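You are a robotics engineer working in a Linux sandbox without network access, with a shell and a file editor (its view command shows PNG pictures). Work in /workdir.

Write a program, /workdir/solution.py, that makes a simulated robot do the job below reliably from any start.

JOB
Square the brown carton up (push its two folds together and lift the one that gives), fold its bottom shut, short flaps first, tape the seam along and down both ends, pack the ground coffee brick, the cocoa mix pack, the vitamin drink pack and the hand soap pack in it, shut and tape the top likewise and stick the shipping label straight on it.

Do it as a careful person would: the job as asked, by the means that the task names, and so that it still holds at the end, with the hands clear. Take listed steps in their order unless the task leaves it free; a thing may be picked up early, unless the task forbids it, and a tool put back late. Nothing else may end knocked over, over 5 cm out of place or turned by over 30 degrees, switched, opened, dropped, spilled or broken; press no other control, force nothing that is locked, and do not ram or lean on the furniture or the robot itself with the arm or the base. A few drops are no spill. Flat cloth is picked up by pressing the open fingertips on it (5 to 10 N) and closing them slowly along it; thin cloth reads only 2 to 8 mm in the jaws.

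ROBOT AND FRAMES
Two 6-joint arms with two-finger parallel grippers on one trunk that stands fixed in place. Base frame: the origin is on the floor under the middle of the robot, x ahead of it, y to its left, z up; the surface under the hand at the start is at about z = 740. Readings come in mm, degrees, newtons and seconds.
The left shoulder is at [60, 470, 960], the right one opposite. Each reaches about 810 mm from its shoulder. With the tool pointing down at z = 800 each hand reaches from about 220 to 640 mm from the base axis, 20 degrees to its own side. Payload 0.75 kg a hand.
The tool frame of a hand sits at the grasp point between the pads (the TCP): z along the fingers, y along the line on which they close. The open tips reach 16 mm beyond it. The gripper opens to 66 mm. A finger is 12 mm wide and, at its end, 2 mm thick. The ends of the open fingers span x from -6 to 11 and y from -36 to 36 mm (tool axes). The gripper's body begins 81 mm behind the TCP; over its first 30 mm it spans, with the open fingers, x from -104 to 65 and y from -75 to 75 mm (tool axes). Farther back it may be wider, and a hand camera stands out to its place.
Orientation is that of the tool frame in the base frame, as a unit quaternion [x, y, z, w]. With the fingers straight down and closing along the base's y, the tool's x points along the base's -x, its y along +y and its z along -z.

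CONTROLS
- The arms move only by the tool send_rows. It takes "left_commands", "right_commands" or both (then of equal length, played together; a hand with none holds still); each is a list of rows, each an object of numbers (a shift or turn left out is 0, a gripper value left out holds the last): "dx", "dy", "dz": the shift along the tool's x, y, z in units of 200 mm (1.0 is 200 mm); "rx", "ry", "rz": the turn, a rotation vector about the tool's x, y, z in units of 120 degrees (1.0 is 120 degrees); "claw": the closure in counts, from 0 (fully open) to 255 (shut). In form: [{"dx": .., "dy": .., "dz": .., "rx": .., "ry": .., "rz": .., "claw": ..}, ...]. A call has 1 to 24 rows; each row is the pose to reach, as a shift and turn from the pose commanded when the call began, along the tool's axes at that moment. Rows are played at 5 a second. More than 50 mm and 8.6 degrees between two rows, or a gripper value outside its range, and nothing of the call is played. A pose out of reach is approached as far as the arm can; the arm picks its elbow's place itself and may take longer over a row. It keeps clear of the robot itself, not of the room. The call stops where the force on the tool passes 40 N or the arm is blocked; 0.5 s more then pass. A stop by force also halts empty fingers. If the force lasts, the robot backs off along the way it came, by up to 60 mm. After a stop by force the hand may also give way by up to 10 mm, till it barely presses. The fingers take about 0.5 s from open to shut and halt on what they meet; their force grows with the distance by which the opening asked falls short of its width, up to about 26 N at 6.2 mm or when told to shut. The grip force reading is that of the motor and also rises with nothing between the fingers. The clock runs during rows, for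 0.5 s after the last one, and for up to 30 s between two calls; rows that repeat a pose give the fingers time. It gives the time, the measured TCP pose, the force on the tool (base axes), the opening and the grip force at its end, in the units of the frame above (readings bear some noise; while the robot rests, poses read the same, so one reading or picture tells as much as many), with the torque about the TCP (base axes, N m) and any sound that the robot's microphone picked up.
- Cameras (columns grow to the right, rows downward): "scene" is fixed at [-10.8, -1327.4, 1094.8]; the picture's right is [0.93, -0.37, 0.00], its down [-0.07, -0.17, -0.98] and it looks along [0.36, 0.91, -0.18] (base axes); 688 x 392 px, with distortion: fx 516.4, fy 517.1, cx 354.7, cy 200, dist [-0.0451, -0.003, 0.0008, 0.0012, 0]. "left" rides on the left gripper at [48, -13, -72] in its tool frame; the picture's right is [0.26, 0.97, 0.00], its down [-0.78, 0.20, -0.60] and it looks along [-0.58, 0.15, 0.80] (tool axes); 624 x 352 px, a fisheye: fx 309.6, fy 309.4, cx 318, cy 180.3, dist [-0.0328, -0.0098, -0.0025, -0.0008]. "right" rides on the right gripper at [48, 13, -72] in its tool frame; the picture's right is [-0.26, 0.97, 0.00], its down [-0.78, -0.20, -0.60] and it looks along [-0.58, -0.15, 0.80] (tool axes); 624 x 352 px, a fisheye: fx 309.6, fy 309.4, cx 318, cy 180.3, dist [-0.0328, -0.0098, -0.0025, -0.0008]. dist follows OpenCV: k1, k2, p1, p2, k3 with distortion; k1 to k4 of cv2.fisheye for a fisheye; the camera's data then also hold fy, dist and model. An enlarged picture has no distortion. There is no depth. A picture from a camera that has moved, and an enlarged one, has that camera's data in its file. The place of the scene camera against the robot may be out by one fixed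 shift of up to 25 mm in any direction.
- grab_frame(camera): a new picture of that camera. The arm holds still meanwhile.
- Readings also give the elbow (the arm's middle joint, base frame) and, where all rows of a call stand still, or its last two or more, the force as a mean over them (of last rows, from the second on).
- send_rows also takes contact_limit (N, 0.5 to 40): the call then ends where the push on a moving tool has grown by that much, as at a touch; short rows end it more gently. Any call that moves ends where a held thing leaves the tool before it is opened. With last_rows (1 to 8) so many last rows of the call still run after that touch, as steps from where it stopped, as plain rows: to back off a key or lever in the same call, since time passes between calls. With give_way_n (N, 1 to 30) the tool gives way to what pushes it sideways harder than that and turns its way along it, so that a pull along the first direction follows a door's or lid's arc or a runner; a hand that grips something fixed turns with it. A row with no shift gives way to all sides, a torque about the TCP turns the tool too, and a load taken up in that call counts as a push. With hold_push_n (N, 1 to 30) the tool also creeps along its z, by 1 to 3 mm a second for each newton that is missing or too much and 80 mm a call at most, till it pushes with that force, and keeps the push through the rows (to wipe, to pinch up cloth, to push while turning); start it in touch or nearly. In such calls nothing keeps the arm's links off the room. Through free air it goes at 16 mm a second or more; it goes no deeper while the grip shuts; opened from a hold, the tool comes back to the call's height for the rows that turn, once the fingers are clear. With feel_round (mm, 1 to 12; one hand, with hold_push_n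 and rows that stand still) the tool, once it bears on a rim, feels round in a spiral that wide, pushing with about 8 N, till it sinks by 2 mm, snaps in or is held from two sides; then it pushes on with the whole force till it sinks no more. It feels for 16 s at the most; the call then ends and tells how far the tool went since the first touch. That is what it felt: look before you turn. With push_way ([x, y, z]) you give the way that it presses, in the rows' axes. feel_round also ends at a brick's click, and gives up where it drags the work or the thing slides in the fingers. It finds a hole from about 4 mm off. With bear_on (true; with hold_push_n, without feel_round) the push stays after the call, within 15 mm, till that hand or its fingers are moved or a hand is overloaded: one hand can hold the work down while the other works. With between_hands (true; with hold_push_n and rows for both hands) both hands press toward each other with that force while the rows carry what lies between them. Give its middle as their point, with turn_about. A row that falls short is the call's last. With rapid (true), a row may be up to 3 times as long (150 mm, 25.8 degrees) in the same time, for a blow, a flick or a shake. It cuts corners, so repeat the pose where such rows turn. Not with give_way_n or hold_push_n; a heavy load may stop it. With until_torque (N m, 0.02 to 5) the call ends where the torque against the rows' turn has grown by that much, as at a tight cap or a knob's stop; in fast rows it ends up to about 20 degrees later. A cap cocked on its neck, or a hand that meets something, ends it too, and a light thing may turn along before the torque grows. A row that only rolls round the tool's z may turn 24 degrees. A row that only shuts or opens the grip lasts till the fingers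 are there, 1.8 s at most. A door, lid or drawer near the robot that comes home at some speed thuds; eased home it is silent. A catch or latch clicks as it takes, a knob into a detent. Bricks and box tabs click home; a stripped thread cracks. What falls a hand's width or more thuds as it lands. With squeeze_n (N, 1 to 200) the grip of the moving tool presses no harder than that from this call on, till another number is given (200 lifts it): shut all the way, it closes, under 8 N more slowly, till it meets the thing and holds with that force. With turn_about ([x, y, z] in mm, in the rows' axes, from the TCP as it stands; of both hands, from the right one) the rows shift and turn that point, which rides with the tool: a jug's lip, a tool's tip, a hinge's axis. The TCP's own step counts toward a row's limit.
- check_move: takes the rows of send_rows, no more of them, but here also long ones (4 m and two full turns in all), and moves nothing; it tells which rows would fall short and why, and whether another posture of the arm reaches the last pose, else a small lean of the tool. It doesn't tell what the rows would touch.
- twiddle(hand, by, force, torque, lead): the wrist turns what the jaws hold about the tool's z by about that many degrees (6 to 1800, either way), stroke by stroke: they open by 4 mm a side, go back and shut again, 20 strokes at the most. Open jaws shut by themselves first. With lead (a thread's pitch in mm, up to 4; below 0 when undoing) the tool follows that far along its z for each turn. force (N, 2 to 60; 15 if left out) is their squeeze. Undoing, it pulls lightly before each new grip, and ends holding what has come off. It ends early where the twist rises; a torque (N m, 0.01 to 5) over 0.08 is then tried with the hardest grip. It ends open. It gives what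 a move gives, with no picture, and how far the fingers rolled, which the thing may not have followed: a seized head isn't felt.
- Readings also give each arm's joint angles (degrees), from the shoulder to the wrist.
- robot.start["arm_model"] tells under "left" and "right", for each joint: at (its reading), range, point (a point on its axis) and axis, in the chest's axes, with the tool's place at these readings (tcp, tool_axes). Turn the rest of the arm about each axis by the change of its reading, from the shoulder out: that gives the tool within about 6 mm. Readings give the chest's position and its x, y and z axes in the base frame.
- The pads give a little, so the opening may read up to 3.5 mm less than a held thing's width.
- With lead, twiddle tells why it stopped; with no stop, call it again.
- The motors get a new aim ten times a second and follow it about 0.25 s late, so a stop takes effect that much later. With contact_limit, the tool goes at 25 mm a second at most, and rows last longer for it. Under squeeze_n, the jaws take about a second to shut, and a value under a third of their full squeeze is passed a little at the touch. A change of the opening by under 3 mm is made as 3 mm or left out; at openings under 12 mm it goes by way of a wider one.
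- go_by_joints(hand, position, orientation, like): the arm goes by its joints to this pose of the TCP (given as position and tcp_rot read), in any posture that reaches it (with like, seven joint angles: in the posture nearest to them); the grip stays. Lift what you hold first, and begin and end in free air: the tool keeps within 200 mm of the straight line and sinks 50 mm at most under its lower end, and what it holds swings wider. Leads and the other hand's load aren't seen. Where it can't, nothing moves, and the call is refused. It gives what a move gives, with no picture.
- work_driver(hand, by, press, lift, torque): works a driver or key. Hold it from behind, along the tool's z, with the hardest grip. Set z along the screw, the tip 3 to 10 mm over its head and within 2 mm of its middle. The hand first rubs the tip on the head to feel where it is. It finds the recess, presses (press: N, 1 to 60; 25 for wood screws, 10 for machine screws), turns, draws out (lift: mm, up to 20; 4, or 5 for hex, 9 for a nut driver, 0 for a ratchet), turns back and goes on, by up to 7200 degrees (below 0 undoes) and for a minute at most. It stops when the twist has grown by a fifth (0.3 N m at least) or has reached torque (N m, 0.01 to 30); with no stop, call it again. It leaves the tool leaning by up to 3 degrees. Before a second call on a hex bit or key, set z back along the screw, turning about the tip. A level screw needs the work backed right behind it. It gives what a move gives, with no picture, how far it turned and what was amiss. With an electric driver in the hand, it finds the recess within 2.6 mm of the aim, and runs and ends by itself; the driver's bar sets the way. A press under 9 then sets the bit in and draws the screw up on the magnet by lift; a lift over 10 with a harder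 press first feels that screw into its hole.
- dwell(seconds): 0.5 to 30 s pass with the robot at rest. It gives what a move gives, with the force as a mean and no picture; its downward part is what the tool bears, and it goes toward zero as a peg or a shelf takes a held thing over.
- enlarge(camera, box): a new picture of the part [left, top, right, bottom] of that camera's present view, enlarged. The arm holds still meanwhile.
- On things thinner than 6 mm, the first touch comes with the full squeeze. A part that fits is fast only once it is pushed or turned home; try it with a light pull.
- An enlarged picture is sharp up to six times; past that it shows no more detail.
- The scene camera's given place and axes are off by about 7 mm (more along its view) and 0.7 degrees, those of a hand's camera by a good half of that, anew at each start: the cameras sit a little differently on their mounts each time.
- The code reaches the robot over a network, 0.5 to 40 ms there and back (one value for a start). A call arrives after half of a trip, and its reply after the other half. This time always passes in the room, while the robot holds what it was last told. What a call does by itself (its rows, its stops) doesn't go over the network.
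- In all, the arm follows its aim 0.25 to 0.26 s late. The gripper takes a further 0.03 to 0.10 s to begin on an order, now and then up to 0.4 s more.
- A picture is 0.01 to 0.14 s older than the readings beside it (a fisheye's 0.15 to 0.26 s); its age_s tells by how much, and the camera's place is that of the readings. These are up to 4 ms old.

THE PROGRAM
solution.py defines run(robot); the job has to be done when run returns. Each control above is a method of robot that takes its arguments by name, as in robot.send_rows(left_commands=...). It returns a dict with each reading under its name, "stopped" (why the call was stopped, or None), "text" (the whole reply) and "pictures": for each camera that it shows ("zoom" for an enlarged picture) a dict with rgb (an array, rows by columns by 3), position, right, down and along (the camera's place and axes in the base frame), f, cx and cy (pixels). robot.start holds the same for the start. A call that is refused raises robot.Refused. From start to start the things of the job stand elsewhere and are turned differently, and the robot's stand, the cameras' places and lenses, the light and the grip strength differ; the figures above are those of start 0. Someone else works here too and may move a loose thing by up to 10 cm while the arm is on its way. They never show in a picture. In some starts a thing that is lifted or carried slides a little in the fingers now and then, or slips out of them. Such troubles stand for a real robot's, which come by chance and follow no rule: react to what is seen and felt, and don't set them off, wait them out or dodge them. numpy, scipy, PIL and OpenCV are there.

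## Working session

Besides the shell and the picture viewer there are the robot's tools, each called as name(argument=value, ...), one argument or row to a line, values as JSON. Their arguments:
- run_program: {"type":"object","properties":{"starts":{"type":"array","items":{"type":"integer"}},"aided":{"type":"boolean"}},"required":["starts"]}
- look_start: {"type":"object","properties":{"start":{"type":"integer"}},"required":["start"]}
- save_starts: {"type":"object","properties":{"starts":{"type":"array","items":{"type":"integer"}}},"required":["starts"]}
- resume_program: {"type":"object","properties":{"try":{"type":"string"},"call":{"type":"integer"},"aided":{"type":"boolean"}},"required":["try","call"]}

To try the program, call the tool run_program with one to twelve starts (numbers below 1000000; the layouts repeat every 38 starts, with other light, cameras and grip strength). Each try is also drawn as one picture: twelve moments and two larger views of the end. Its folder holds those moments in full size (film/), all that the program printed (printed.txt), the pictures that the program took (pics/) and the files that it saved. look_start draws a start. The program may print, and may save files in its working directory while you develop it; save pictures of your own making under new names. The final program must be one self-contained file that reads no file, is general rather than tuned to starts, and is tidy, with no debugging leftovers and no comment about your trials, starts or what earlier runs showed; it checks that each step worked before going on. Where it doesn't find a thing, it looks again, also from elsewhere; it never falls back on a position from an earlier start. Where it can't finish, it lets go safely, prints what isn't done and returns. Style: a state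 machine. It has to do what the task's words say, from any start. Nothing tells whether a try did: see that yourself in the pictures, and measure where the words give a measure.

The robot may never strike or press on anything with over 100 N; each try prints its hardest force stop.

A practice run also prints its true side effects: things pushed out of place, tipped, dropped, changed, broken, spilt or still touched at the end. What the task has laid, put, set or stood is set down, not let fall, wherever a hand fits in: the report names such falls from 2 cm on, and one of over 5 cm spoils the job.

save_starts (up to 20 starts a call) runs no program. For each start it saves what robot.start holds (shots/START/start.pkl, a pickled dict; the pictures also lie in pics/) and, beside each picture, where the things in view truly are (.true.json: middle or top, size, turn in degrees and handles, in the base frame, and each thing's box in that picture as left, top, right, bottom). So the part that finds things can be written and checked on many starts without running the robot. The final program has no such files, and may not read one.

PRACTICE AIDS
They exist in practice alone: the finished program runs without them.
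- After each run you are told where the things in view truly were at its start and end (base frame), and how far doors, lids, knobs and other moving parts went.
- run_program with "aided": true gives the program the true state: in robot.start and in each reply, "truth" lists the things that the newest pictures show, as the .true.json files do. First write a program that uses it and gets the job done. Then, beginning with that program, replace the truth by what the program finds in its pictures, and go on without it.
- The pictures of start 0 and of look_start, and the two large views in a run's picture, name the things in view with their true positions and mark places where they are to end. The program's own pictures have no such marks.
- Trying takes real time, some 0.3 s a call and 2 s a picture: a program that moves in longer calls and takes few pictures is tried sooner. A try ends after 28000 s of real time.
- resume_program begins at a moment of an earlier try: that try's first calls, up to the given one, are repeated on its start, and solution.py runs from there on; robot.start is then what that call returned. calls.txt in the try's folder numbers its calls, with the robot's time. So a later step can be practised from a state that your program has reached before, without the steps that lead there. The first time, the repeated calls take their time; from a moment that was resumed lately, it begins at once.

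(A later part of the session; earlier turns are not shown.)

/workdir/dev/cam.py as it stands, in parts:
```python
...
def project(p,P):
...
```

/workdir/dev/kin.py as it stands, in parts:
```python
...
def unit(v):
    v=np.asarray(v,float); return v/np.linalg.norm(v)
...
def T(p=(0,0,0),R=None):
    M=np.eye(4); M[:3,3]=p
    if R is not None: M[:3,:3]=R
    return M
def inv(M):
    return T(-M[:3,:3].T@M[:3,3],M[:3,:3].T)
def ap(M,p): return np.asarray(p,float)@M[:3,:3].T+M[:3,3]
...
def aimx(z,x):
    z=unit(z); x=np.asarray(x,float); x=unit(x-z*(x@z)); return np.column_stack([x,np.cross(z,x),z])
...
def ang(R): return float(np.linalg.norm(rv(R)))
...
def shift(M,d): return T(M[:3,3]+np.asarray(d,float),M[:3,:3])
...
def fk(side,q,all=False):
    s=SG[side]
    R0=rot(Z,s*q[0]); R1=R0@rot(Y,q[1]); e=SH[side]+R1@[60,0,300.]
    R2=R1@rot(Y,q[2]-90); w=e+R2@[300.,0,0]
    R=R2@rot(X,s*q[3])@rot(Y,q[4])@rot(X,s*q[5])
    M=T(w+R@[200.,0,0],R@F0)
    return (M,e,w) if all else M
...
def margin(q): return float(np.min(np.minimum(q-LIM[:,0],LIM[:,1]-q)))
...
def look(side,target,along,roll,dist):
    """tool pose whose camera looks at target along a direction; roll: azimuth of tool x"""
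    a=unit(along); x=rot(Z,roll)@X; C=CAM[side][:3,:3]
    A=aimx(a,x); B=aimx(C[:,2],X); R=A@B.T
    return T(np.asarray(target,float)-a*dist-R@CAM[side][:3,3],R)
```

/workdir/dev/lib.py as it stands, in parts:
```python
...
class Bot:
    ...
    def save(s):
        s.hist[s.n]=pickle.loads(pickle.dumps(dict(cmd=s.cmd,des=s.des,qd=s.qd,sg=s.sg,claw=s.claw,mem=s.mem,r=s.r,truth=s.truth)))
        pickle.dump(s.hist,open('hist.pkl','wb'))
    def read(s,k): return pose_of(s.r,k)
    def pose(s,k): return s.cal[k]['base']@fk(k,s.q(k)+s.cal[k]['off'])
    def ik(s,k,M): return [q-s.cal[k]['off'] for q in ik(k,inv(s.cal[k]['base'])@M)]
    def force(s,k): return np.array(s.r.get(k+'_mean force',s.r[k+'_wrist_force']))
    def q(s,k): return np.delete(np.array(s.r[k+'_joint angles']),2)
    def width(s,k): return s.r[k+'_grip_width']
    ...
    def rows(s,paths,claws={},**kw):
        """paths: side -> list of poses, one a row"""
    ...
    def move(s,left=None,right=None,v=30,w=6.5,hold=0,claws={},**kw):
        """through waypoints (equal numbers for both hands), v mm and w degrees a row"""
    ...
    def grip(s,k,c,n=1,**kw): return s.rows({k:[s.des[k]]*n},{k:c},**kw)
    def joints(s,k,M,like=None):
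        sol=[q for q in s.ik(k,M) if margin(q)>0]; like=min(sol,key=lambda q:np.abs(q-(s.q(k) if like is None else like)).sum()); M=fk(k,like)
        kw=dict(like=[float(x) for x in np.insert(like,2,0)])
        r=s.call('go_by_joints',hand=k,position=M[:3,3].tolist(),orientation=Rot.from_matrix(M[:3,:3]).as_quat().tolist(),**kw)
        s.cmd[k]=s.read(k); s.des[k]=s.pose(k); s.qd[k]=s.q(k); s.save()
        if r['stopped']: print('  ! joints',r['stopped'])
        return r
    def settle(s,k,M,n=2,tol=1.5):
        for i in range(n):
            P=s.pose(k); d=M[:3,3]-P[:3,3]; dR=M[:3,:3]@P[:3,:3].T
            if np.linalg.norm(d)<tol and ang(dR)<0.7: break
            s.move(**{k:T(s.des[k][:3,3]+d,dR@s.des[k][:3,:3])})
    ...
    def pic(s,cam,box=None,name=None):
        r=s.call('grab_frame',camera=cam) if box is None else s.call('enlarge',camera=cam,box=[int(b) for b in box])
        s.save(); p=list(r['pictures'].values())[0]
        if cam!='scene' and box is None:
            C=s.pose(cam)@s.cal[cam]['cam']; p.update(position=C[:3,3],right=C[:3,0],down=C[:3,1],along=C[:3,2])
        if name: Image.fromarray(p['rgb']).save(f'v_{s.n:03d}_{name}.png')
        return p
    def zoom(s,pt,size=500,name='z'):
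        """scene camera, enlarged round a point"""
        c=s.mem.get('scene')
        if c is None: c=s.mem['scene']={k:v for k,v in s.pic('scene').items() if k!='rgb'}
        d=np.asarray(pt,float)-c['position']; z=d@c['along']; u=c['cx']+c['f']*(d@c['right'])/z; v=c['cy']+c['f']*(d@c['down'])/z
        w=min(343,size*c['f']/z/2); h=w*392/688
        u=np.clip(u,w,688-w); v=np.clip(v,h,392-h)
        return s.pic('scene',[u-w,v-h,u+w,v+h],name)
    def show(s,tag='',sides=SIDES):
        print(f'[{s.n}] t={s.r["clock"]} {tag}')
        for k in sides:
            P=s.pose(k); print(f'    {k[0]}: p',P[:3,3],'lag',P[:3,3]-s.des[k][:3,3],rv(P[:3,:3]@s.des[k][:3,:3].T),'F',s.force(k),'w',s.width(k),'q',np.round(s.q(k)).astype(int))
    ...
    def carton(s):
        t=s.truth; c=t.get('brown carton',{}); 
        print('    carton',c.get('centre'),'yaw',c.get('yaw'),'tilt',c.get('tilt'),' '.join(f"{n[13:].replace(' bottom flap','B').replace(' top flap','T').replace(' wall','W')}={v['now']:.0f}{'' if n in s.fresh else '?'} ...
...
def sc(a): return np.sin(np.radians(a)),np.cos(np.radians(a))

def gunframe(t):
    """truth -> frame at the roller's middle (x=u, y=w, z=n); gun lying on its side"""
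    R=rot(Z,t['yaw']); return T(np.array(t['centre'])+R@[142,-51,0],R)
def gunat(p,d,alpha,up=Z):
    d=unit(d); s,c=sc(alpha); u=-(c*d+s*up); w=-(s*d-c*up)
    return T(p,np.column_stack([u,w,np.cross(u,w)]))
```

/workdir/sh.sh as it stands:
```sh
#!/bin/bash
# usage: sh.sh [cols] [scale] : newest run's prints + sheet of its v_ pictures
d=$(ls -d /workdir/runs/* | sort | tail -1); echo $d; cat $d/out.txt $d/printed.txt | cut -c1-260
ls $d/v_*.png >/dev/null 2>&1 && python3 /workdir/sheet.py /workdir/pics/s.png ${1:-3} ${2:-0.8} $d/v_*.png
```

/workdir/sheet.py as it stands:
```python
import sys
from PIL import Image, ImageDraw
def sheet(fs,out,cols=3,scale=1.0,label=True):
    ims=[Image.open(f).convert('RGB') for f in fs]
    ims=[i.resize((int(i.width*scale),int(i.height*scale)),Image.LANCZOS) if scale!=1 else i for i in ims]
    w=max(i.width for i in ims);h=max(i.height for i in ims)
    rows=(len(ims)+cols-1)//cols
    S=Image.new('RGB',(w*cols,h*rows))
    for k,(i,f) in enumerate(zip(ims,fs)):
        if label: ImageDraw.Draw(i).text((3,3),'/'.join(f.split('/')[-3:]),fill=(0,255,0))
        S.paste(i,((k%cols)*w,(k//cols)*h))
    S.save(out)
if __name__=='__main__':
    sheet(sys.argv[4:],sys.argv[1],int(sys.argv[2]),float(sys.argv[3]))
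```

```bash
cd /workdir; ./sh.sh 4 0.6
```

```text
/workdir/runs/016_start18
[6] t=7.7 at 0 -36
    r: p [ 407.6 -549.   759. ] lag [-0.9 -0.3 -0.6] [ 0.2 -0.1 -0.5] F [-1.1  0.2  8.4] w 65.9 q [-14  27 117   4  40 157]
[ 406.5 -549.   759. ]
[8] t=11.0 up
    r: p [ 402.3 -548.3  791.8] lag [-4.2  0.7 -7.2] [ 0.4  0.9 -0.6] F [ 0.1  0.2 -6.6] w 21.8 q [-14  22 117   4  46 156]
[-0.13, 0.23, -0.03] 31.7
    red tape gun  {'centre': [444.0, -522.0, 795.0], 'size': [307.0, 125.0, 58.0], 'yaw': 10.0, 'tilt': 10, 'foot_top_z': [739.0, 851.0], 'handles': [[356.0, -555.0, 811.0]]}
    red tape gun  {'centre': [446.0, -523.0, 795.0], 'size': [307.0, 125.0, 58.0], 'yaw': 10.0, 'tilt': 10, 'foot_top_z': [739.0, 852.0], 'handles': [[358.0, -555.0, 812.0]]}
    red tape gun  {'centre': [446.0, -540.0, 769.0], 'size': [307.0, 125.0, 58.0], 'yaw': 11.0, 'tilt': 0, 'foot_top_z': [740.0, 798.0], 'handles': [[358.0, -575.0, 769.0]]}
[20] t=23.3 at 20 -38
    r: p [ 413.  -562.1  759. ] lag [2.3 0.7 4.6] [-0.1 -1.1 -0. ] F [-0.4  2.9  4. ] w 65.5 q [-21  23 128  47  19 107]
[ 411.9 -563.9  759. ]
[22] t=26.8 up
    r: p [ 410.9 -565.5  801.9] lag [-1.1 -1.6  2.9] [-0.2 -0.7 -0.3] F [ 3.5 -1.1 -6.7] w 21.8 q [-21  16 129  34  24 120]
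[-0.19, 0.19, -0.09] 31.9
    red tape gun  {'centre': [447.0, -540.0, 812.0], 'size': [307.0, 125.0, 58.0], 'yaw': 11.0, 'tilt': 1, 'foot_top_z': [780.0, 844.0], 'handles': [[358.0, -574.0, 811.0]]}
    red tape gun  {'centre': [446.0, -540.0, 812.0], 'size': [307.0, 125.0, 58.0], 'yaw': 11.0, 'tilt': 1, 'foot_top_z': [781.0, 844.0], 'handles': [[357.0, -574.0, 811.0]]}
    red tape gun  {'centre': [444.0, -539.0, 769.0], 'size': [307.0, 125.0, 58.0], 'yaw': 11.0, 'tilt': 0, 'foot_top_z': [740.0, 798.0], 'handles': [[355.0, -574.0, 769.0]]}
[32] t=38.4 at 38 -40
    r: p [ 408.  -563.1  756.9] lag [ 0.1  0.2 -1.1] [ 0.3  0.3 -0.4] F [-6.5  1.5 10.9] w 65.9 q [-27  26 138 127  30  22]
[ 408.  -563.3  758. ]
[34] t=41.7 up
    r: p [ 403.  -560.6  791.3] lag [-4.9  2.7 -6.7] [ 0.2  1.1 -0.1] F [ 2.6 -1.5 -7.7] w 21.8 q [-27  18 140 112  26  38]
[-0.05, 0.2, 0.01] 31.9
    red tape gun  {'centre': [444.0, -533.0, 802.0], 'size': [307.0, 125.0, 58.0], 'yaw': 11.0, 'tilt': 1, 'foot_top_z': [769.0, 834.0], 'handles': [[355.0, -568.0, 803.0]]}
    red tape gun  {'centre': [443.0, -533.0, 802.0], 'size': [307.0, 125.0, 58.0], 'yaw': 11.0, 'tilt': 1, 'foot_top_z': [769.0, 835.0], 'handles': [[355.0, -568.0, 804.0]]}
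    red tape gun  {'centre': [450.0, -548.0, 769.0], 'size': [307.0, 125.0, 58.0], 'yaw': 16.0, 'tilt': 0, 'foot_top_z': [740.0, 798.0], 'handles': [[365.0, -590.0, 769.0]]}
[44] t=53.6 at 20 -70
    r: p [ 387.8 -583.6  757.6] lag [ 0.4  0.  -1.4] [0.1 0.3 0.1] F [-0.5  0.5  0.8] w 65.9 q [-27  23 131  52  22  92]
[ 387.4 -583.6  759. ]
[46] t=56.9 up
    r: p [ 391.4 -584.7  800.4] lag [ 4.1 -1.1  1.4] [-0.  -0.2  0.2] F [-0.8  0.6 -6.1] w 21.5 q [-27  15 130  39  27 106]
[-0.27, 0.07, -0.03] 32.3
    red tape gun  {'centre': [455.0, -546.0, 798.0], 'size': [307.0, 125.0, 58.0], 'yaw': 16.0, 'tilt': 13, 'foot_top_z': [734.0, 861.0], 'handles': [[372.0, -588.0, 819.0]]}
    red tape gun  {'centre': [456.0, -547.0, 799.0], 'size': [307.0, 125.0, 58.0], 'yaw': 16.0, 'tilt': 13, 'foot_top_z': [734.0, 863.0], 'handles': [[373.0, -589.0, 820.0]]}
    red tape gun  {'centre': [450.0, -548.0, 769.0], 'size': [307.0, 125.0, 58.0], 'yaw': 15.0, 'tilt': 0, 'foot_top_z': [740.0, 798.0], 'handles': [[364.0, -588.0, 769.0]]}
```

```bash
cd /workdir
cat > dev/exp.py <<'E'
from lib import *
def gun(b):
    t=b.truth['red tape gun']; G=b.pose('right')@inv(b.mem['H']); c=ap(G,[-142,51,0]); h=ap(G,[-235,34,0])
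    print(f'[{b.n}] roller',G[:3,3],'des',(b.des['right']@inv(b.mem['H']))[:3,3],'F',b.force('right'),'w',b.width('right'),'gun err c',t['centre']-c,'h',t['handles'][0]-h,'' if 'red tape gun' in b.fresh else 'old')
def run(robot):
    b=Bot(robot,cal=18); b.verb=160
    t=dict(centre=[439,-526,769.],yaw=10)
    lam,u,dz=35,-41,-10
    G=gunframe(t); s,c=sc(lam)
    H=b.mem['H']=T([u-142,34,dz],aimx([s,0,-c],X)); M=G@H
    G2=gunat([520,-290,850],-X,80); print(b.ik('right',M),b.ik('right',G2@H))
    b.joints('right',shift(M,[0,0,90]),like=[-27,26,138,127,30,22])
    b.move(right=M,v=15,claws=dict(right=90)); b.settle('right',M)
    b.grip('right',255); W=(np.array([0,0,4.]),H[:3,:3].T@[30-u,24,0]); b.push['right']=[W]
    b.move(right=shift(M,[0,0,150]),v=15); b.pic('right'); gun(b)
    b.joints('right',G2@H); b.move(right=G2@H); b.show(sides=['right'])
    L=look('left',[480,-290,770],[.35,-.75,-.45],90,290); print(L[:3,3],b.ik('left',L))
    b.joints('left',L); b.pic('left',name='l'); gun(b); b.zoom([480,-290,800],350)
    at=lambda x,z,a: gunat([x,-290,z],-X,a)@H
    b.move(right=at(520,775,80),v=15); b.pic('left',[212,100,412,260],'l'); gun(b)
    b.move(right=at(520,763,80),v=4);  gun(b)
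    R=H[:3,:3].T@-H[:3,3]
    b.push['right']=[W,(np.array([0,0,-5.]),R)]
    b.move(right=at(520,762,80),hold=2); b.pic('left',[212,100,412,260],'l'); gun(b)
    for x in (490,450,400):
        b.move(right=at(x,762,80),v=8); b.pic('left',name='l'); gun(b); b.carton()
    b.zoom([450,-290,770],300)
E
```

```text
(no output)
```

run_program(
  starts=[18],
  aided=true,
)

```text
start 18: the program crashed; ended at 10 s after 9 calls; force stops 0; side effects: wj gun is still touched; picture: runs/017_start18/film.png
truly, at the start (base frame, mm): brown carton middle [420.0, -135.0, 742.0], turned -90.0 degrees; ground coffee brick middle [335.0, 60.0, 760.0], turned 0.0 degrees; brown carton inside top [375.0, -135.0, 818.0], turned -90.0 degrees; cocoa mix pack middle [321.0, 220.0, 758.0], turned 137.0 degrees; vitamin drink pack middle [428.0, 107.0, 755.0], turned -84.0 degrees; hand soap pack middle [451.0, 198.0, 755.0], turned 174.0 degrees; shipping label middle [545.0, 100.0, 815.0], turned -90.0 degrees; brown carton front bottom flap middle [331.0, -135.0, 742.0], turned to 0.0 degrees (shut 90.0, open 0.0); brown carton left bottom flap middle [335.0, -100.0, 748.0], turned to 0.0 degrees (shut 90.0, open 0.0); label feeder middle [571.0, 100.0, 777.0], turned -90.0 degrees; brown carton left wall middle [420.0, -100.0, 748.0], turned to 2.0 degrees (shut 90.0, open 0.0); brown carton back bottom flap middle [331.0, -285.0, 751.0], turned to 0.0 degrees (shut 90.0, open 0.0); brown carton back wall middle [420.0, -285.0, 751.0], turned to 178.0 degrees (shut 90.0, open 0.0); brown carton right bottom flap middle [335.0, -320.0, 744.0], turned to -0.0 degrees (shut 90.0, open 0.0); brown carton left top flap middle [505.0, -100.0, 748.0], turned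 to 0.0 degrees (shut 90.0, open 0.0); brown carton front top flap middle [509.0, -135.0, 742.0], turned to 0.0 degrees (shut 90.0, open 0.0)
truly, at the end (base frame, mm): brown carton middle [420.0, -135.0, 742.0], turned -90.0 degrees; ground coffee brick middle [335.0, 60.0, 760.0], turned 0.0 degrees; brown carton inside top [375.0, -135.0, 818.0], turned -90.0 degrees; cocoa mix pack middle [321.0, 220.0, 758.0], turned 137.0 degrees; vitamin drink pack middle [428.0, 107.0, 755.0], turned -84.0 degrees; hand soap pack middle [451.0, 198.0, 755.0], turned 174.0 degrees; shipping label middle [545.0, 100.0, 815.0], turned -90.0 degrees; red tape gun middle [439.0, -528.0, 922.0], turned 9.0 degrees; brown carton right wall middle [420.0, -320.0, 744.0], turned to 2.0 degrees (shut 90.0, open 0.0); label feeder middle [571.0, 100.0, 777.0], turned -90.0 degrees; brown carton right bottom flap middle [335.0, -320.0, 744.0], turned to -0.0 degrees (shut 90.0, open 0.0); brown carton right top flap middle [505.0, -320.0, 744.0], turned to -0.0 degrees (shut 90.0, open 0.0); brown carton back wall middle [420.0, -285.0, 751.0], turned to 178.0 degrees (shut 90.0, open 0.0); brown carton back bottom flap middle [331.0, -285.0, 751.0], turned to 0.0 degrees (shut 90.0, open 0.0); brown carton back top flap middle [509.0, -285.0, 751.0], turned to 0.0 degrees (shut 90.0, open 0.0); brown carton left wall middle [420.0, -100.0, 748.0], turned to 2.0 degrees (shut 90.0, open 0.0)
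truly, parts that move: brown carton front bottom flap turns from 90 (shut) to 0 (open) degrees: 0 at the start, 0 to 0 on the way, 0 at the end; brown carton left bottom flap turns from 90 (shut) to 0 (open) degrees: 0 at the start, 0 to 0 on the way, 0 at the end; brown carton left wall turns from 90 (shut) to 0 (open) degrees: 2 at the start, 2 to 2 on the way, 2 at the end; brown carton back bottom flap turns from 90 (shut) to 0 (open) degrees: 0 at the start, 0 to 0 on the way, 0 at the end; brown carton back wall turns from 90 (shut) to 0 (open) degrees: 178 at the start, 178 to 178 on the way, 178 at the end; brown carton right bottom flap turns from 90 (shut) to 0 (open) degrees: -0 at the start, -0 to -0 on the way, -0 at the end; brown carton left top flap turns from 90 (shut) to 0 (open) degrees: 0 at the start, 0 to 0 on the way, 0 at the end; brown carton front top flap turns from 90 (shut) to 0 (open) degrees: 0 at the start, 0 to 0 on the way, 0 at the end
Traceback (most recent call last):
  File "solution.py", line 6, in run
    exp.run(robot)
    ~~~~~~~^^^^^^^
  File "/workdir/dev/exp.py", line 16, in run
    b.joints('right',G2@H); b.move(right=G2@H); b.show(sides=['right'])
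    ~~~~~~~~^^^^^^^^^^^^^^
  File "/workdir/dev/lib.py", line 96, in joints
    r=s.call('go_by_joints',hand=k,position=M[:3,3].tolist(),orientation=Rot.from_matrix(M[:3,:3]).as_quat().tolist(),**kw)
  File "/workdir/dev/lib.py", line 26, in call
    r=getattr(s.robot,name)(**kw); s.n+=1
Refused: it found no way there; nothing moved
```

```bash
cd /workdir; ./sh.sh 3 0.85
```

```text
/workdir/runs/017_start18
[array([-23.7,  23.6, 139.9, 128.8,  26. ,  23.9]), array([ -23.7,   23.6,  139.9,  -51.2,  -19.4, -156.1])] [array([   2. ,   20.9,   82.5,   61.1,   77.8, -108.5]), array([   2. ,   20.9,   82.5, -118.9,  -71.3,   71.5])]
[8] roller [ 586.6 -558.   925.8] des [ 587.7 -551.6  919. ] F [ 0.9  0.6 -8. ] w 21.8 gun err c [ 0.6  1.6 -1.8] h [-0.2  0.8  3.2] 
Traceback (most recent call last):
  File "solution.py", line 6, in run
    exp.run(robot)
    ~~~~~~~^^^^^^^
  File "/workdir/dev/exp.py", line 16, in run
    b.joints('right',G2@H); b.move(right=G2@H); b.show(sides=['right'])
    ~~~~~~~~^^^^^^^^^^^^^^
  File "/workdir/dev/lib.py", line 96, in joints
    r=s.call('go_by_joints',hand=k,position=M[:3,3].tolist(),orientation=Rot.from_matrix(M[:3,:3]).as_quat().tolist(),**kw)
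  File "/workdir/dev/lib.py", line 26, in call
    r=getattr(s.robot,name)(**kw); s.n+=1
Refused: it found no way there; nothing moved
```

View /workdir/pics/s.png

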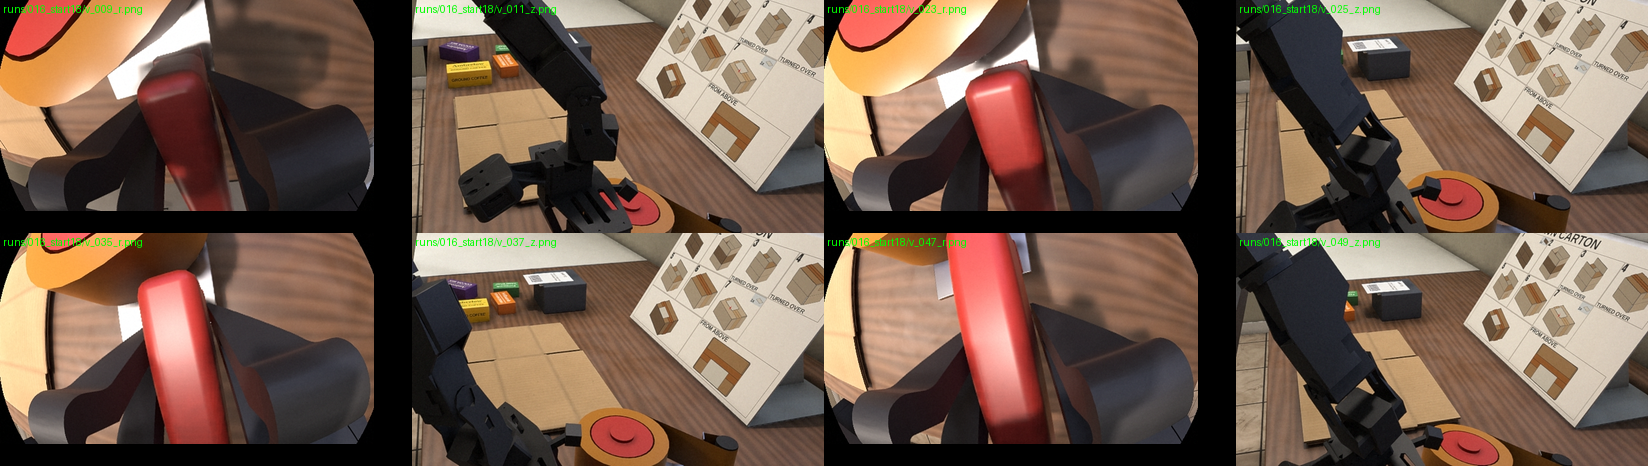

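```bash
cd /workdir; python3 - <<'E'
s=open('dev/lib.py').read()
s=s.replace("    def settle(s,","""    def true(s,k,q): return s.cal[k]['base']@fk(k,q+s.cal[k]['off'])
    def swing(s,k,M,like=None,v=35,w=7,**kw):
        sol=[q for q in s.ik(k,M) if margin(q)>0]; q0=s.qd[k]; q1=min(sol,key=lambda q:np.abs(q-(q0 if like is None else like)).sum())
        P=[s.true(k,q0+(q1-q0)*t) for t in np.linspace(0,1,400)]
        d=np.r_[0,np.cumsum([max(np.linalg.norm(A[:3,3]-B[:3,3])/v,ang(A[:3,:3].T@B[:3,:3])/w,np.abs(q1-q0).max()/399/10) for A,B in zip(P,P[1:])])]
        n=max(1,int(np.ceil(d[-1]))); r=s.rows({k:[P[min(399,np.searchsorted(d,d[-1]*(i+1)/n-1e-9))] for i in range(n)]},**kw)
        if np.abs(s.q(k)-q1).max()>8: print('   ! swing ended at',s.q(k),'for',q1)
        return r
    def settle(s,""")
open('dev/lib.py','w').write(s)
s=open('dev/exp.py').read()
s=s.replace("b.joints('right',G2@H); b.move(right=G2@H)","b.swing('right',G2@H,[2,20,82,61,77,-108])").replace("b.joints('left',L)","b.swing('left',L)")
open('dev/exp.py','w').write(s)
s=open('sh.sh').read()
s=s.replace("ls $d/v_","python3 -c \"from PIL import Image; Image.new('RGB',(28,28)).save('/workdir/pics/s.png')\"\nls $d/v_")
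open('sh.sh','w').write(s)
E
```

```text
(no output)
```

run_program(
  starts=[18],
  aided=true,
)

```text
start 18: the program ran to its end; ended at 34 s after 26 calls; force stops 0; side effects: wj gun is still touched; picture: runs/018_start18/film.png
truly, at the start (base frame, mm): brown carton middle [420.0, -135.0, 742.0], turned -90.0 degrees; ground coffee brick middle [335.0, 60.0, 760.0], turned 0.0 degrees; brown carton inside top [375.0, -135.0, 818.0], turned -90.0 degrees; cocoa mix pack middle [321.0, 220.0, 758.0], turned 137.0 degrees; vitamin drink pack middle [428.0, 107.0, 755.0], turned -84.0 degrees; hand soap pack middle [451.0, 198.0, 755.0], turned 174.0 degrees; shipping label middle [545.0, 100.0, 815.0], turned -90.0 degrees; brown carton front bottom flap middle [331.0, -135.0, 742.0], turned to 0.0 degrees (shut 90.0, open 0.0); brown carton left bottom flap middle [335.0, -100.0, 748.0], turned to 0.0 degrees (shut 90.0, open 0.0); label feeder middle [571.0, 100.0, 777.0], turned -90.0 degrees; brown carton left wall middle [420.0, -100.0, 748.0], turned to 2.0 degrees (shut 90.0, open 0.0); brown carton back bottom flap middle [331.0, -285.0, 751.0], turned to 0.0 degrees (shut 90.0, open 0.0); brown carton back wall middle [420.0, -285.0, 751.0], turned to 178.0 degrees (shut 90.0, open 0.0); brown carton right bottom flap middle [335.0, -320.0, 744.0], turned to -0.0 degrees (shut 90.0, open 0.0); brown carton left top flap middle [505.0, -100.0, 748.0], turned to 0.0 degrees (shut 90.0, open 0.0); brown carton front top flap middle [509.0, -135.0, 742.0], turned to 0.0 degrees (shut 90.0, open 0.0)
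truly, at the end (base frame, mm): brown carton middle [420.0, -135.0, 746.0], turned -90.0 degrees; ground coffee brick middle [335.0, 60.0, 760.0], turned 0.0 degrees; brown carton inside top [375.0, -138.0, 822.0], turned -90.0 degrees; cocoa mix pack middle [321.0, 220.0, 758.0], turned 137.0 degrees; vitamin drink pack middle [428.0, 107.0, 755.0], turned -84.0 degrees; hand soap pack middle [451.0, 198.0, 755.0], turned 174.0 degrees; shipping label middle [545.0, 100.0, 815.0], turned -90.0 degrees; red tape gun middle [429.0, -289.0, 912.0], turned 16.0 degrees; brown carton left wall middle [420.0, -100.0, 753.0], turned to 2.0 degrees (shut 90.0, open 0.0); brown carton left bottom flap middle [335.0, -100.0, 753.0], turned to 0.0 degrees (shut 90.0, open 0.0); brown carton front bottom flap middle [331.0, -135.0, 746.0], turned to -0.0 degrees (shut 90.0, open 0.0); brown carton left top flap middle [505.0, -100.0, 753.0], turned to 0.0 degrees (shut 90.0, open 0.0); brown carton front top flap middle [509.0, -135.0, 746.0], turned to -0.0 degrees (shut 90.0, open 0.0); brown carton back wall middle [420.0, -285.0, 749.0], turned to 178.0 degrees (shut 90.0, open 0.0); brown carton back bottom flap middle [331.0, -285.0, 749.0], turned to 0.0 degrees (shut 90.0, open 0.0); brown carton right wall middle [420.0, -320.0, 742.0], turned to 2.0 degrees (shut 90.0, open 0.0)
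truly, parts that move: brown carton front bottom flap turns from 90 (shut) to 0 (open) degrees: 0 at the start, 0 to 0 on the way, -0 at the end; brown carton left bottom flap turns from 90 (shut) to 0 (open) degrees: 0 at the start, 0 to 0 on the way, 0 at the end; brown carton left wall turns from 90 (shut) to 0 (open) degrees: 2 at the start, 2 to 2 on the way, 2 at the end; brown carton back bottom flap turns from 90 (shut) to 0 (open) degrees: 0 at the start, 0 to 0 on the way, 0 at the end; brown carton back wall turns from 90 (shut) to 0 (open) degrees: 178 at the start, 178 to 178 on the way, 178 at the end; brown carton right bottom flap turns from 90 (shut) to 0 (open) degrees: -0 at the start, -0 to -0 on the way, -0 at the end; brown carton left top flap turns from 90 (shut) to 0 (open) degrees: 0 at the start, 0 to 0 on the way, 0 at the end; brown carton front top flap turns from 90 (shut) to 0 (open) degrees: 0 at the start, 0 to 0 on the way, -0 at the end
```

```bash
cd /workdir; ./sh.sh 3 0.85
```

```text
/workdir/runs/018_start18
[array([-23.7,  23.6, 139.9, 128.8,  26. ,  23.9]), array([ -23.7,   23.6,  139.9,  -51.2,  -19.4, -156.1])] [array([   2. ,   20.9,   82.5,   61.1,   77.8, -108.5]), array([   2. ,   20.9,   82.5, -118.9,  -71.3,   71.5])]
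[9] roller [ 587.3 -558.   924.6] des [ 587.7 -551.6  919. ] F [-1.  -0.6 -8. ] w 21.8 gun err c [1.9 1.6 0.6] h [1.1 0.7 0.2] 
[11] t=19.9 
    r: p [ 523.7 -281.9 1035.7] lag [ 2.  -1.9 -0.4] [-0.6  0.3 -0.7] F [-6.2  0.7 -4.9] w 21.8 q [   2   21   82   60   78 -108]
[ 405.8 -126.8  864.3] [array([ 63.6,  63. ,  28.1, -14.5,  61.5, -27.6]), array([ 63.6,  63. ,  28.1, 165.5, -62.3, 152.4])]
[13] roller [ 522.8 -293.1  850.5] des [ 520. -290.  850.] F [-3.7  0.1 -5.3] w 21.8 gun err c [ 0.6  3.  -3.2] h [-0.5 -4.  -2.9] 
[16] roller [ 520.8 -293.7  775.1] des [ 520. -290.  775.] F [ 1.   0.7 -2.8] w 21.8 gun err c [ 0.6  2.9 -3.8] h [-0.5 -4.2 -3.4] 
[17] roller [ 522.2 -293.   765.8] des [ 520. -290.  763.] F [ 1.  -0.7  1.6] w 21.8 gun err c [-0.2  2.9 -3.6] h [ 0.  -4.2 -3.1] 
[19] roller [ 523.9 -291.4  765.4] des [ 520. -290.  762.] F [ 1.7 -0.4  7.8] w 21.8 gun err c [ 0.2  2.1 -3.4] h [ 0.  -4.5 -2.6] 
[21] roller [ 496.7 -294.9  765. ] des [ 490. -290.  762.] F [ 5.5 -0.8  4. ] w 21.8 gun err c [ 0.4  2.5 -3.2] h [-0.1 -3.6 -2.2] 
    carton [420.0, -135.0, 746.0] yaw -90.0 tilt 2 backB=0 backT=0 backW=178 frontB=-0 frontT=0 leftB=0 leftT=0 leftW=2 rightB=-0? rightT=-0? rightW=2?
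[23] roller [ 458.2 -293.9  765.2] des [ 450. -290.  762.] F [ 4.9 -2.   3.1] w 21.8 gun err c [ 0.3  2.9 -2.5] h [ 0.6 -3.1 -2.2] 
    carton [420.0, -135.0, 746.0] yaw -90.0 tilt 2 backB=0 backT=0 backW=178 frontB=-0 frontT=0 leftB=0 leftT=0 leftW=2 rightB=-0? rightT=-0? rightW=2?
[25] roller [ 407.2 -293.3  765. ] des [ 400. -290.  762.] F [ 4.5 -1.2  2.4] w 21.8 gun err c [ 0.   3.  -2.3] h [ 0.1 -3.1 -2.1] 
    carton [420.0, -135.0, 746.0] yaw -90.0 tilt 2 backB=0 backT=0? backW=178 frontB=-0 frontT=-0 leftB=0 leftT=0 leftW=2 rightB=-0? rightT=-0? rightW=2
```

View /workdir/pics/s.png

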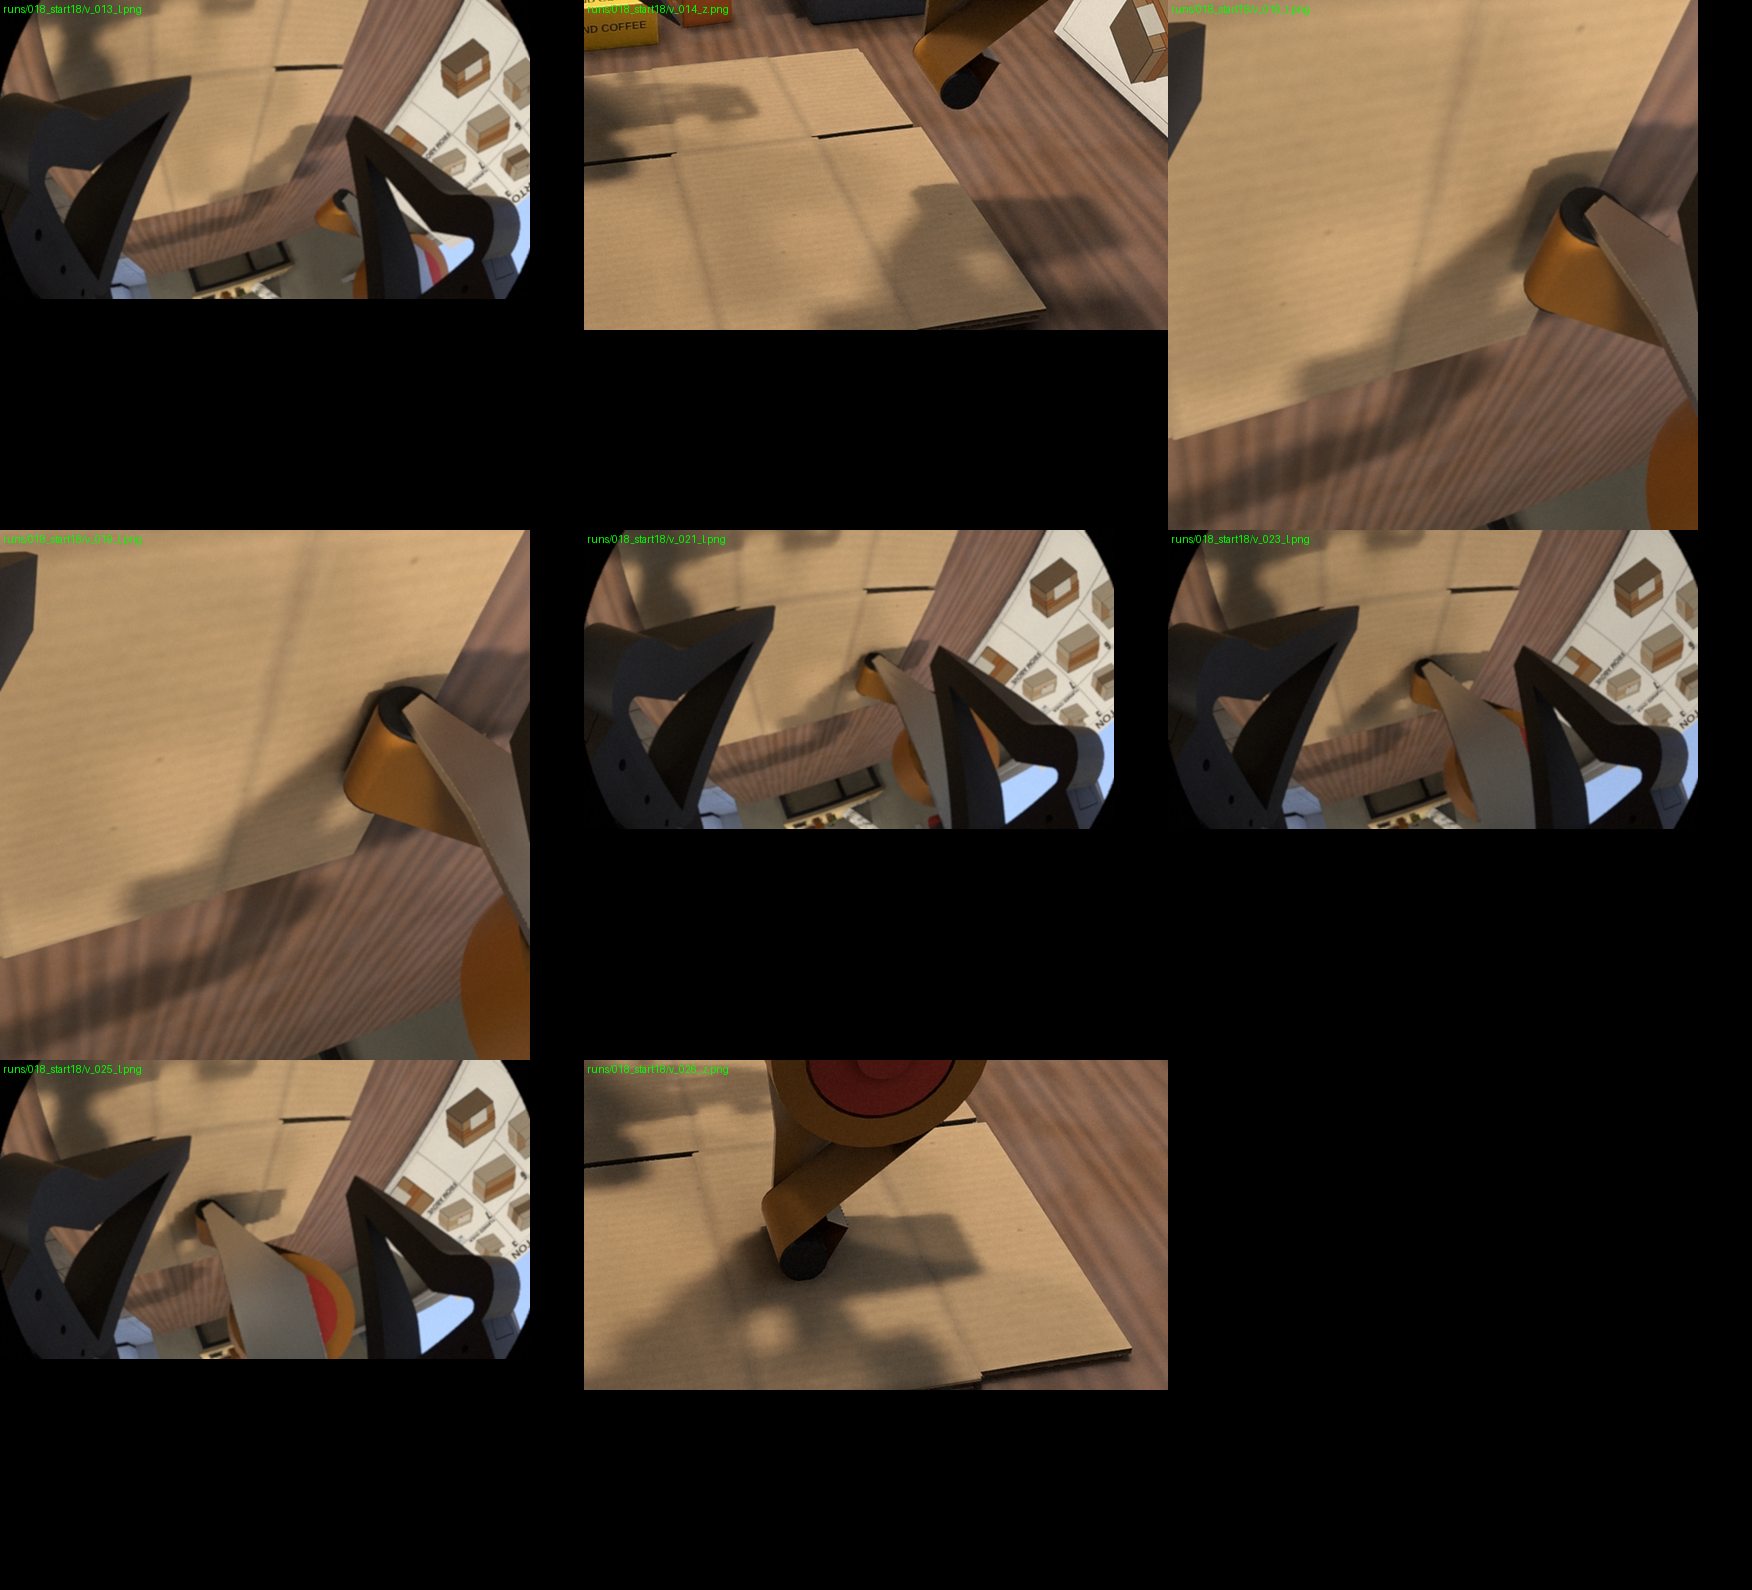

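```bash
cd /workdir; cat >> dev/lib.py <<'E'
def refit_gun(b,k='right'):
    """practice only: correct the in-hand pose from the truth of centre and handle"""
    t=b.truth['red tape gun']; G=b.pose(k)@inv(b.mem['H']); c=ap(G,[-142,51,0]); h=ap(G,[-235,34,0])
    a=unit(c-h); e=unit(np.array(t['centre'])-t['handles'][0]); R=Rot.from_rotvec(np.cross(a,e)).as_matrix()
    m=(c+h)/2; mt=(np.array(t['centre'])+t['handles'][0])/2
    b.mem['H']=inv(T(mt-R@m,R)@G)@b.pose(k)
def gun(b,k='right'):
    t=b.truth['red tape gun']; G=b.pose(k)@inv(b.mem['H']); c=ap(G,[-142,51,0]); h=ap(G,[-235,34,0])
    print(f'[{b.n}] roller',G[:3,3],'des',(b.des[k]@inv(b.mem['H']))[:3,3],'F',b.force(k),'w',b.width(k),'gun err c',t['centre']-c,'h',t['handles'][0]-h,'' if 'red tape gun' in b.fresh else 'old')
def zoomhand(b,k,pt,px=100,name='h'):
    from cam import project
    C=b.pose(k)@b.cal[k]['cam']; p=dict(position=C[:3,3],right=C[:3,0],down=C[:3,1],along=C[:3,2],f=309.6,cx=318,cy=180.3,model='fisheye',dist=[-0.0328,-0.0098,-0.0025,-0.0008])
    u,v=project(p,pt); u=np.clip(u,px,624-px); v=np.clip(v,px,352-px); return b.pic(k,[u-px,v-px,u+px,v+px],name)
E
cat > dev/exp.py <<'E'
from lib import *
def run(robot):
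    b=Bot(robot,cal=18,resume=('018_start18',14)); b.verb=160
    refit_gun(b); H=b.mem['H']; W=(np.array([0,0,4.]),ap(inv(H),[-112,58,0])); b.push['right']=[W]; R=ap(inv(H),[0,0,0])
    at=lambda x,z,a: gunat([x,-290,z],-X,a)@H
    b.move(right=at(450,830,90)); b.zoom([455,-290,835],90); zoomhand(b,'left',[455,-265,835],40); gun(b)
    for a,x0,x1 in ((105,510,460),(122,450,400)):
        b.move(right=at(x0,775,a),v=15); b.move(right=at(x0,761,a),v=4)
        b.push['right']=[W,(np.array([0,0,-12.]),R)]
        b.move(right=at(x0,761,a),hold=3);  b.zoom([x0,-290,770],150); gun(b)
        b.move(right=at(x1,761,a),v=6); b.zoom([x1+20,-290,770],200); gun(b)
        b.push['right']=[W]; b.move(right=at(x1,790,a),v=10)
    b.zoom([450,-290,770],300)
E
```

```text
(no output)
```

resume_program(
  try="018_start18",
  call=14,
  aided=true,
)

```text
start 18: the program ran to its end; ended at 43 s after 18 calls; force stops 0; side effects: wj gun is still touched; picture: runs/019_start18/film.png
truly, at the start (base frame, mm): brown carton middle [420.0, -135.0, 742.0], turned -90.0 degrees; ground coffee brick middle [335.0, 60.0, 760.0], turned 0.0 degrees; brown carton inside top [375.0, -135.0, 818.0], turned -90.0 degrees; cocoa mix pack middle [321.0, 220.0, 758.0], turned 137.0 degrees; vitamin drink pack middle [428.0, 107.0, 755.0], turned -84.0 degrees; hand soap pack middle [451.0, 198.0, 755.0], turned 174.0 degrees; shipping label middle [545.0, 100.0, 815.0], turned -90.0 degrees; brown carton front bottom flap middle [331.0, -135.0, 742.0], turned to 0.0 degrees (shut 90.0, open 0.0); brown carton left bottom flap middle [335.0, -100.0, 748.0], turned to 0.0 degrees (shut 90.0, open 0.0); label feeder middle [571.0, 100.0, 777.0], turned -90.0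 degrees; brown carton left wall middle [420.0, -100.0, 748.0], turned to 2.0 degrees (shut 90.0, open 0.0); brown carton back bottom flap middle [331.0, -285.0, 751.0], turned to 0.0 degrees (shut 90.0, open 0.0); brown carton back wall middle [420.0, -285.0, 751.0], turned to 178.0 degrees (shut 90.0, open 0.0); brown carton right bottom flap middle [335.0, -320.0, 744.0], turned to -0.0 degrees (shut 90.0, open 0.0); brown carton left top flap middle [505.0, -100.0, 748.0], turned to 0.0 degrees (shut 90.0, open 0.0); brown carton front top flap middle [509.0, -135.0, 742.0], turned to 0.0 degrees (shut 90.0, open 0.0)
truly, at the end (base frame, mm): brown carton middle [420.0, -135.0, 742.0], turned -90.0 degrees; ground coffee brick middle [335.0, 60.0, 760.0], turned 0.0 degrees; brown carton inside top [375.0, -135.0, 818.0], turned -90.0 degrees; cocoa mix pack middle [321.0, 220.0, 758.0], turned 137.0 degrees; vitamin drink pack middle [428.0, 107.0, 755.0], turned -84.0 degrees; hand soap pack middle [451.0, 198.0, 755.0], turned 174.0 degrees; shipping label middle [545.0, 100.0, 815.0], turned -90.0 degrees; red tape gun middle [516.0, -290.0, 874.0], turned 172.0 degrees; brown carton left wall middle [420.0, -100.0, 748.0], turned to 2.0 degrees (shut 90.0, open 0.0); brown carton left bottom flap middle [335.0, -100.0, 748.0], turned to 0.0 degrees (shut 90.0, open 0.0); brown carton front bottom flap middle [331.0, -135.0, 742.0], turned to -0.0 degrees (shut 90.0, open 0.0); brown carton left top flap middle [505.0, -100.0, 748.0], turned to 0.0 degrees (shut 90.0, open 0.0); brown carton front top flap middle [509.0, -135.0, 742.0], turned to 0.0 degrees (shut 90.0, open 0.0); brown carton back top flap middle [509.0, -285.0, 751.0], turned to 0.4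 degrees (shut 90.0, open 0.0); brown carton right top flap middle [505.0, -320.0, 744.0], turned to -0.0 degrees (shut 90.0, open 0.0); brown carton back wall middle [420.0, -285.0, 751.0], turned to 178.0 degrees (shut 90.0, open 0.0)
truly, parts that move: brown carton front bottom flap turns from 90 (shut) to 0 (open) degrees: 0 at the start, 0 to 0 on the way, -0 at the end; brown carton left bottom flap turns from 90 (shut) to 0 (open) degrees: 0 at the start, 0 to 0 on the way, 0 at the end; brown carton left wall turns from 90 (shut) to 0 (open) degrees: 2 at the start, 2 to 2 on the way, 2 at the end; brown carton back bottom flap turns from 90 (shut) to 0 (open) degrees: 0 at the start, 0 to 0 on the way, 0 at the end; brown carton back wall turns from 90 (shut) to 0 (open) degrees: 178 at the start, 178 to 178 on the way, 178 at the end; brown carton right bottom flap turns from 90 (shut) to 0 (open) degrees: -0 at the start, -0 to -0 on the way, -0 at the end; brown carton left top flap turns from 90 (shut) to 0 (open) degrees: 0 at the start, 0 to 0 on the way, 0 at the end; brown carton front top flap turns from 90 (shut) to 0 (open) degrees: 0 at the start, 0 to 0 on the way, 0 at the end
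```

```bash
cd /workdir; ./sh.sh 3 0.85
```

```text
/workdir/runs/019_start18
[17] roller [ 451.7 -295.   825.8] des [ 450. -290.  830.] F [ 6.5  0.4 -4.3] w 21.8 gun err c [-1.3 -0.4 -0.6] h [-0.7 -0.7 -0.6] 
[21] roller [ 511.3 -299.1  751.4] des [ 510. -290.  761.] F [1.4 0.1 8.4] w 23.3 gun err c [-5.8 -2.  -0.1] h [ 5.3  0.2 -1.3] 
[23] roller [ 461.5 -299.7  748.3] des [ 460. -290.  761.] F [ 7.5 -1.9  4.1] w 23.7 gun err c [-5.3 -1.7  1.7] h [7.1 0.8 0.5] 
[28] roller [ 453.7 -300.8  748.3] des [ 450. -290.  761.] F [-0.2 -0.7  6.6] w 23.7 gun err c [-10.5   0.1  -0.6] h [ 0.3 -4.6 -4.7] 
[30] roller [ 403.6 -300.   745.8] des [ 400. -290.  761.] F [ 7.5 -1.2  3.5] w 23.7 gun err c [-6.1  0.5  1.4] h [ 5.8 -4.1 -3.1] 
```

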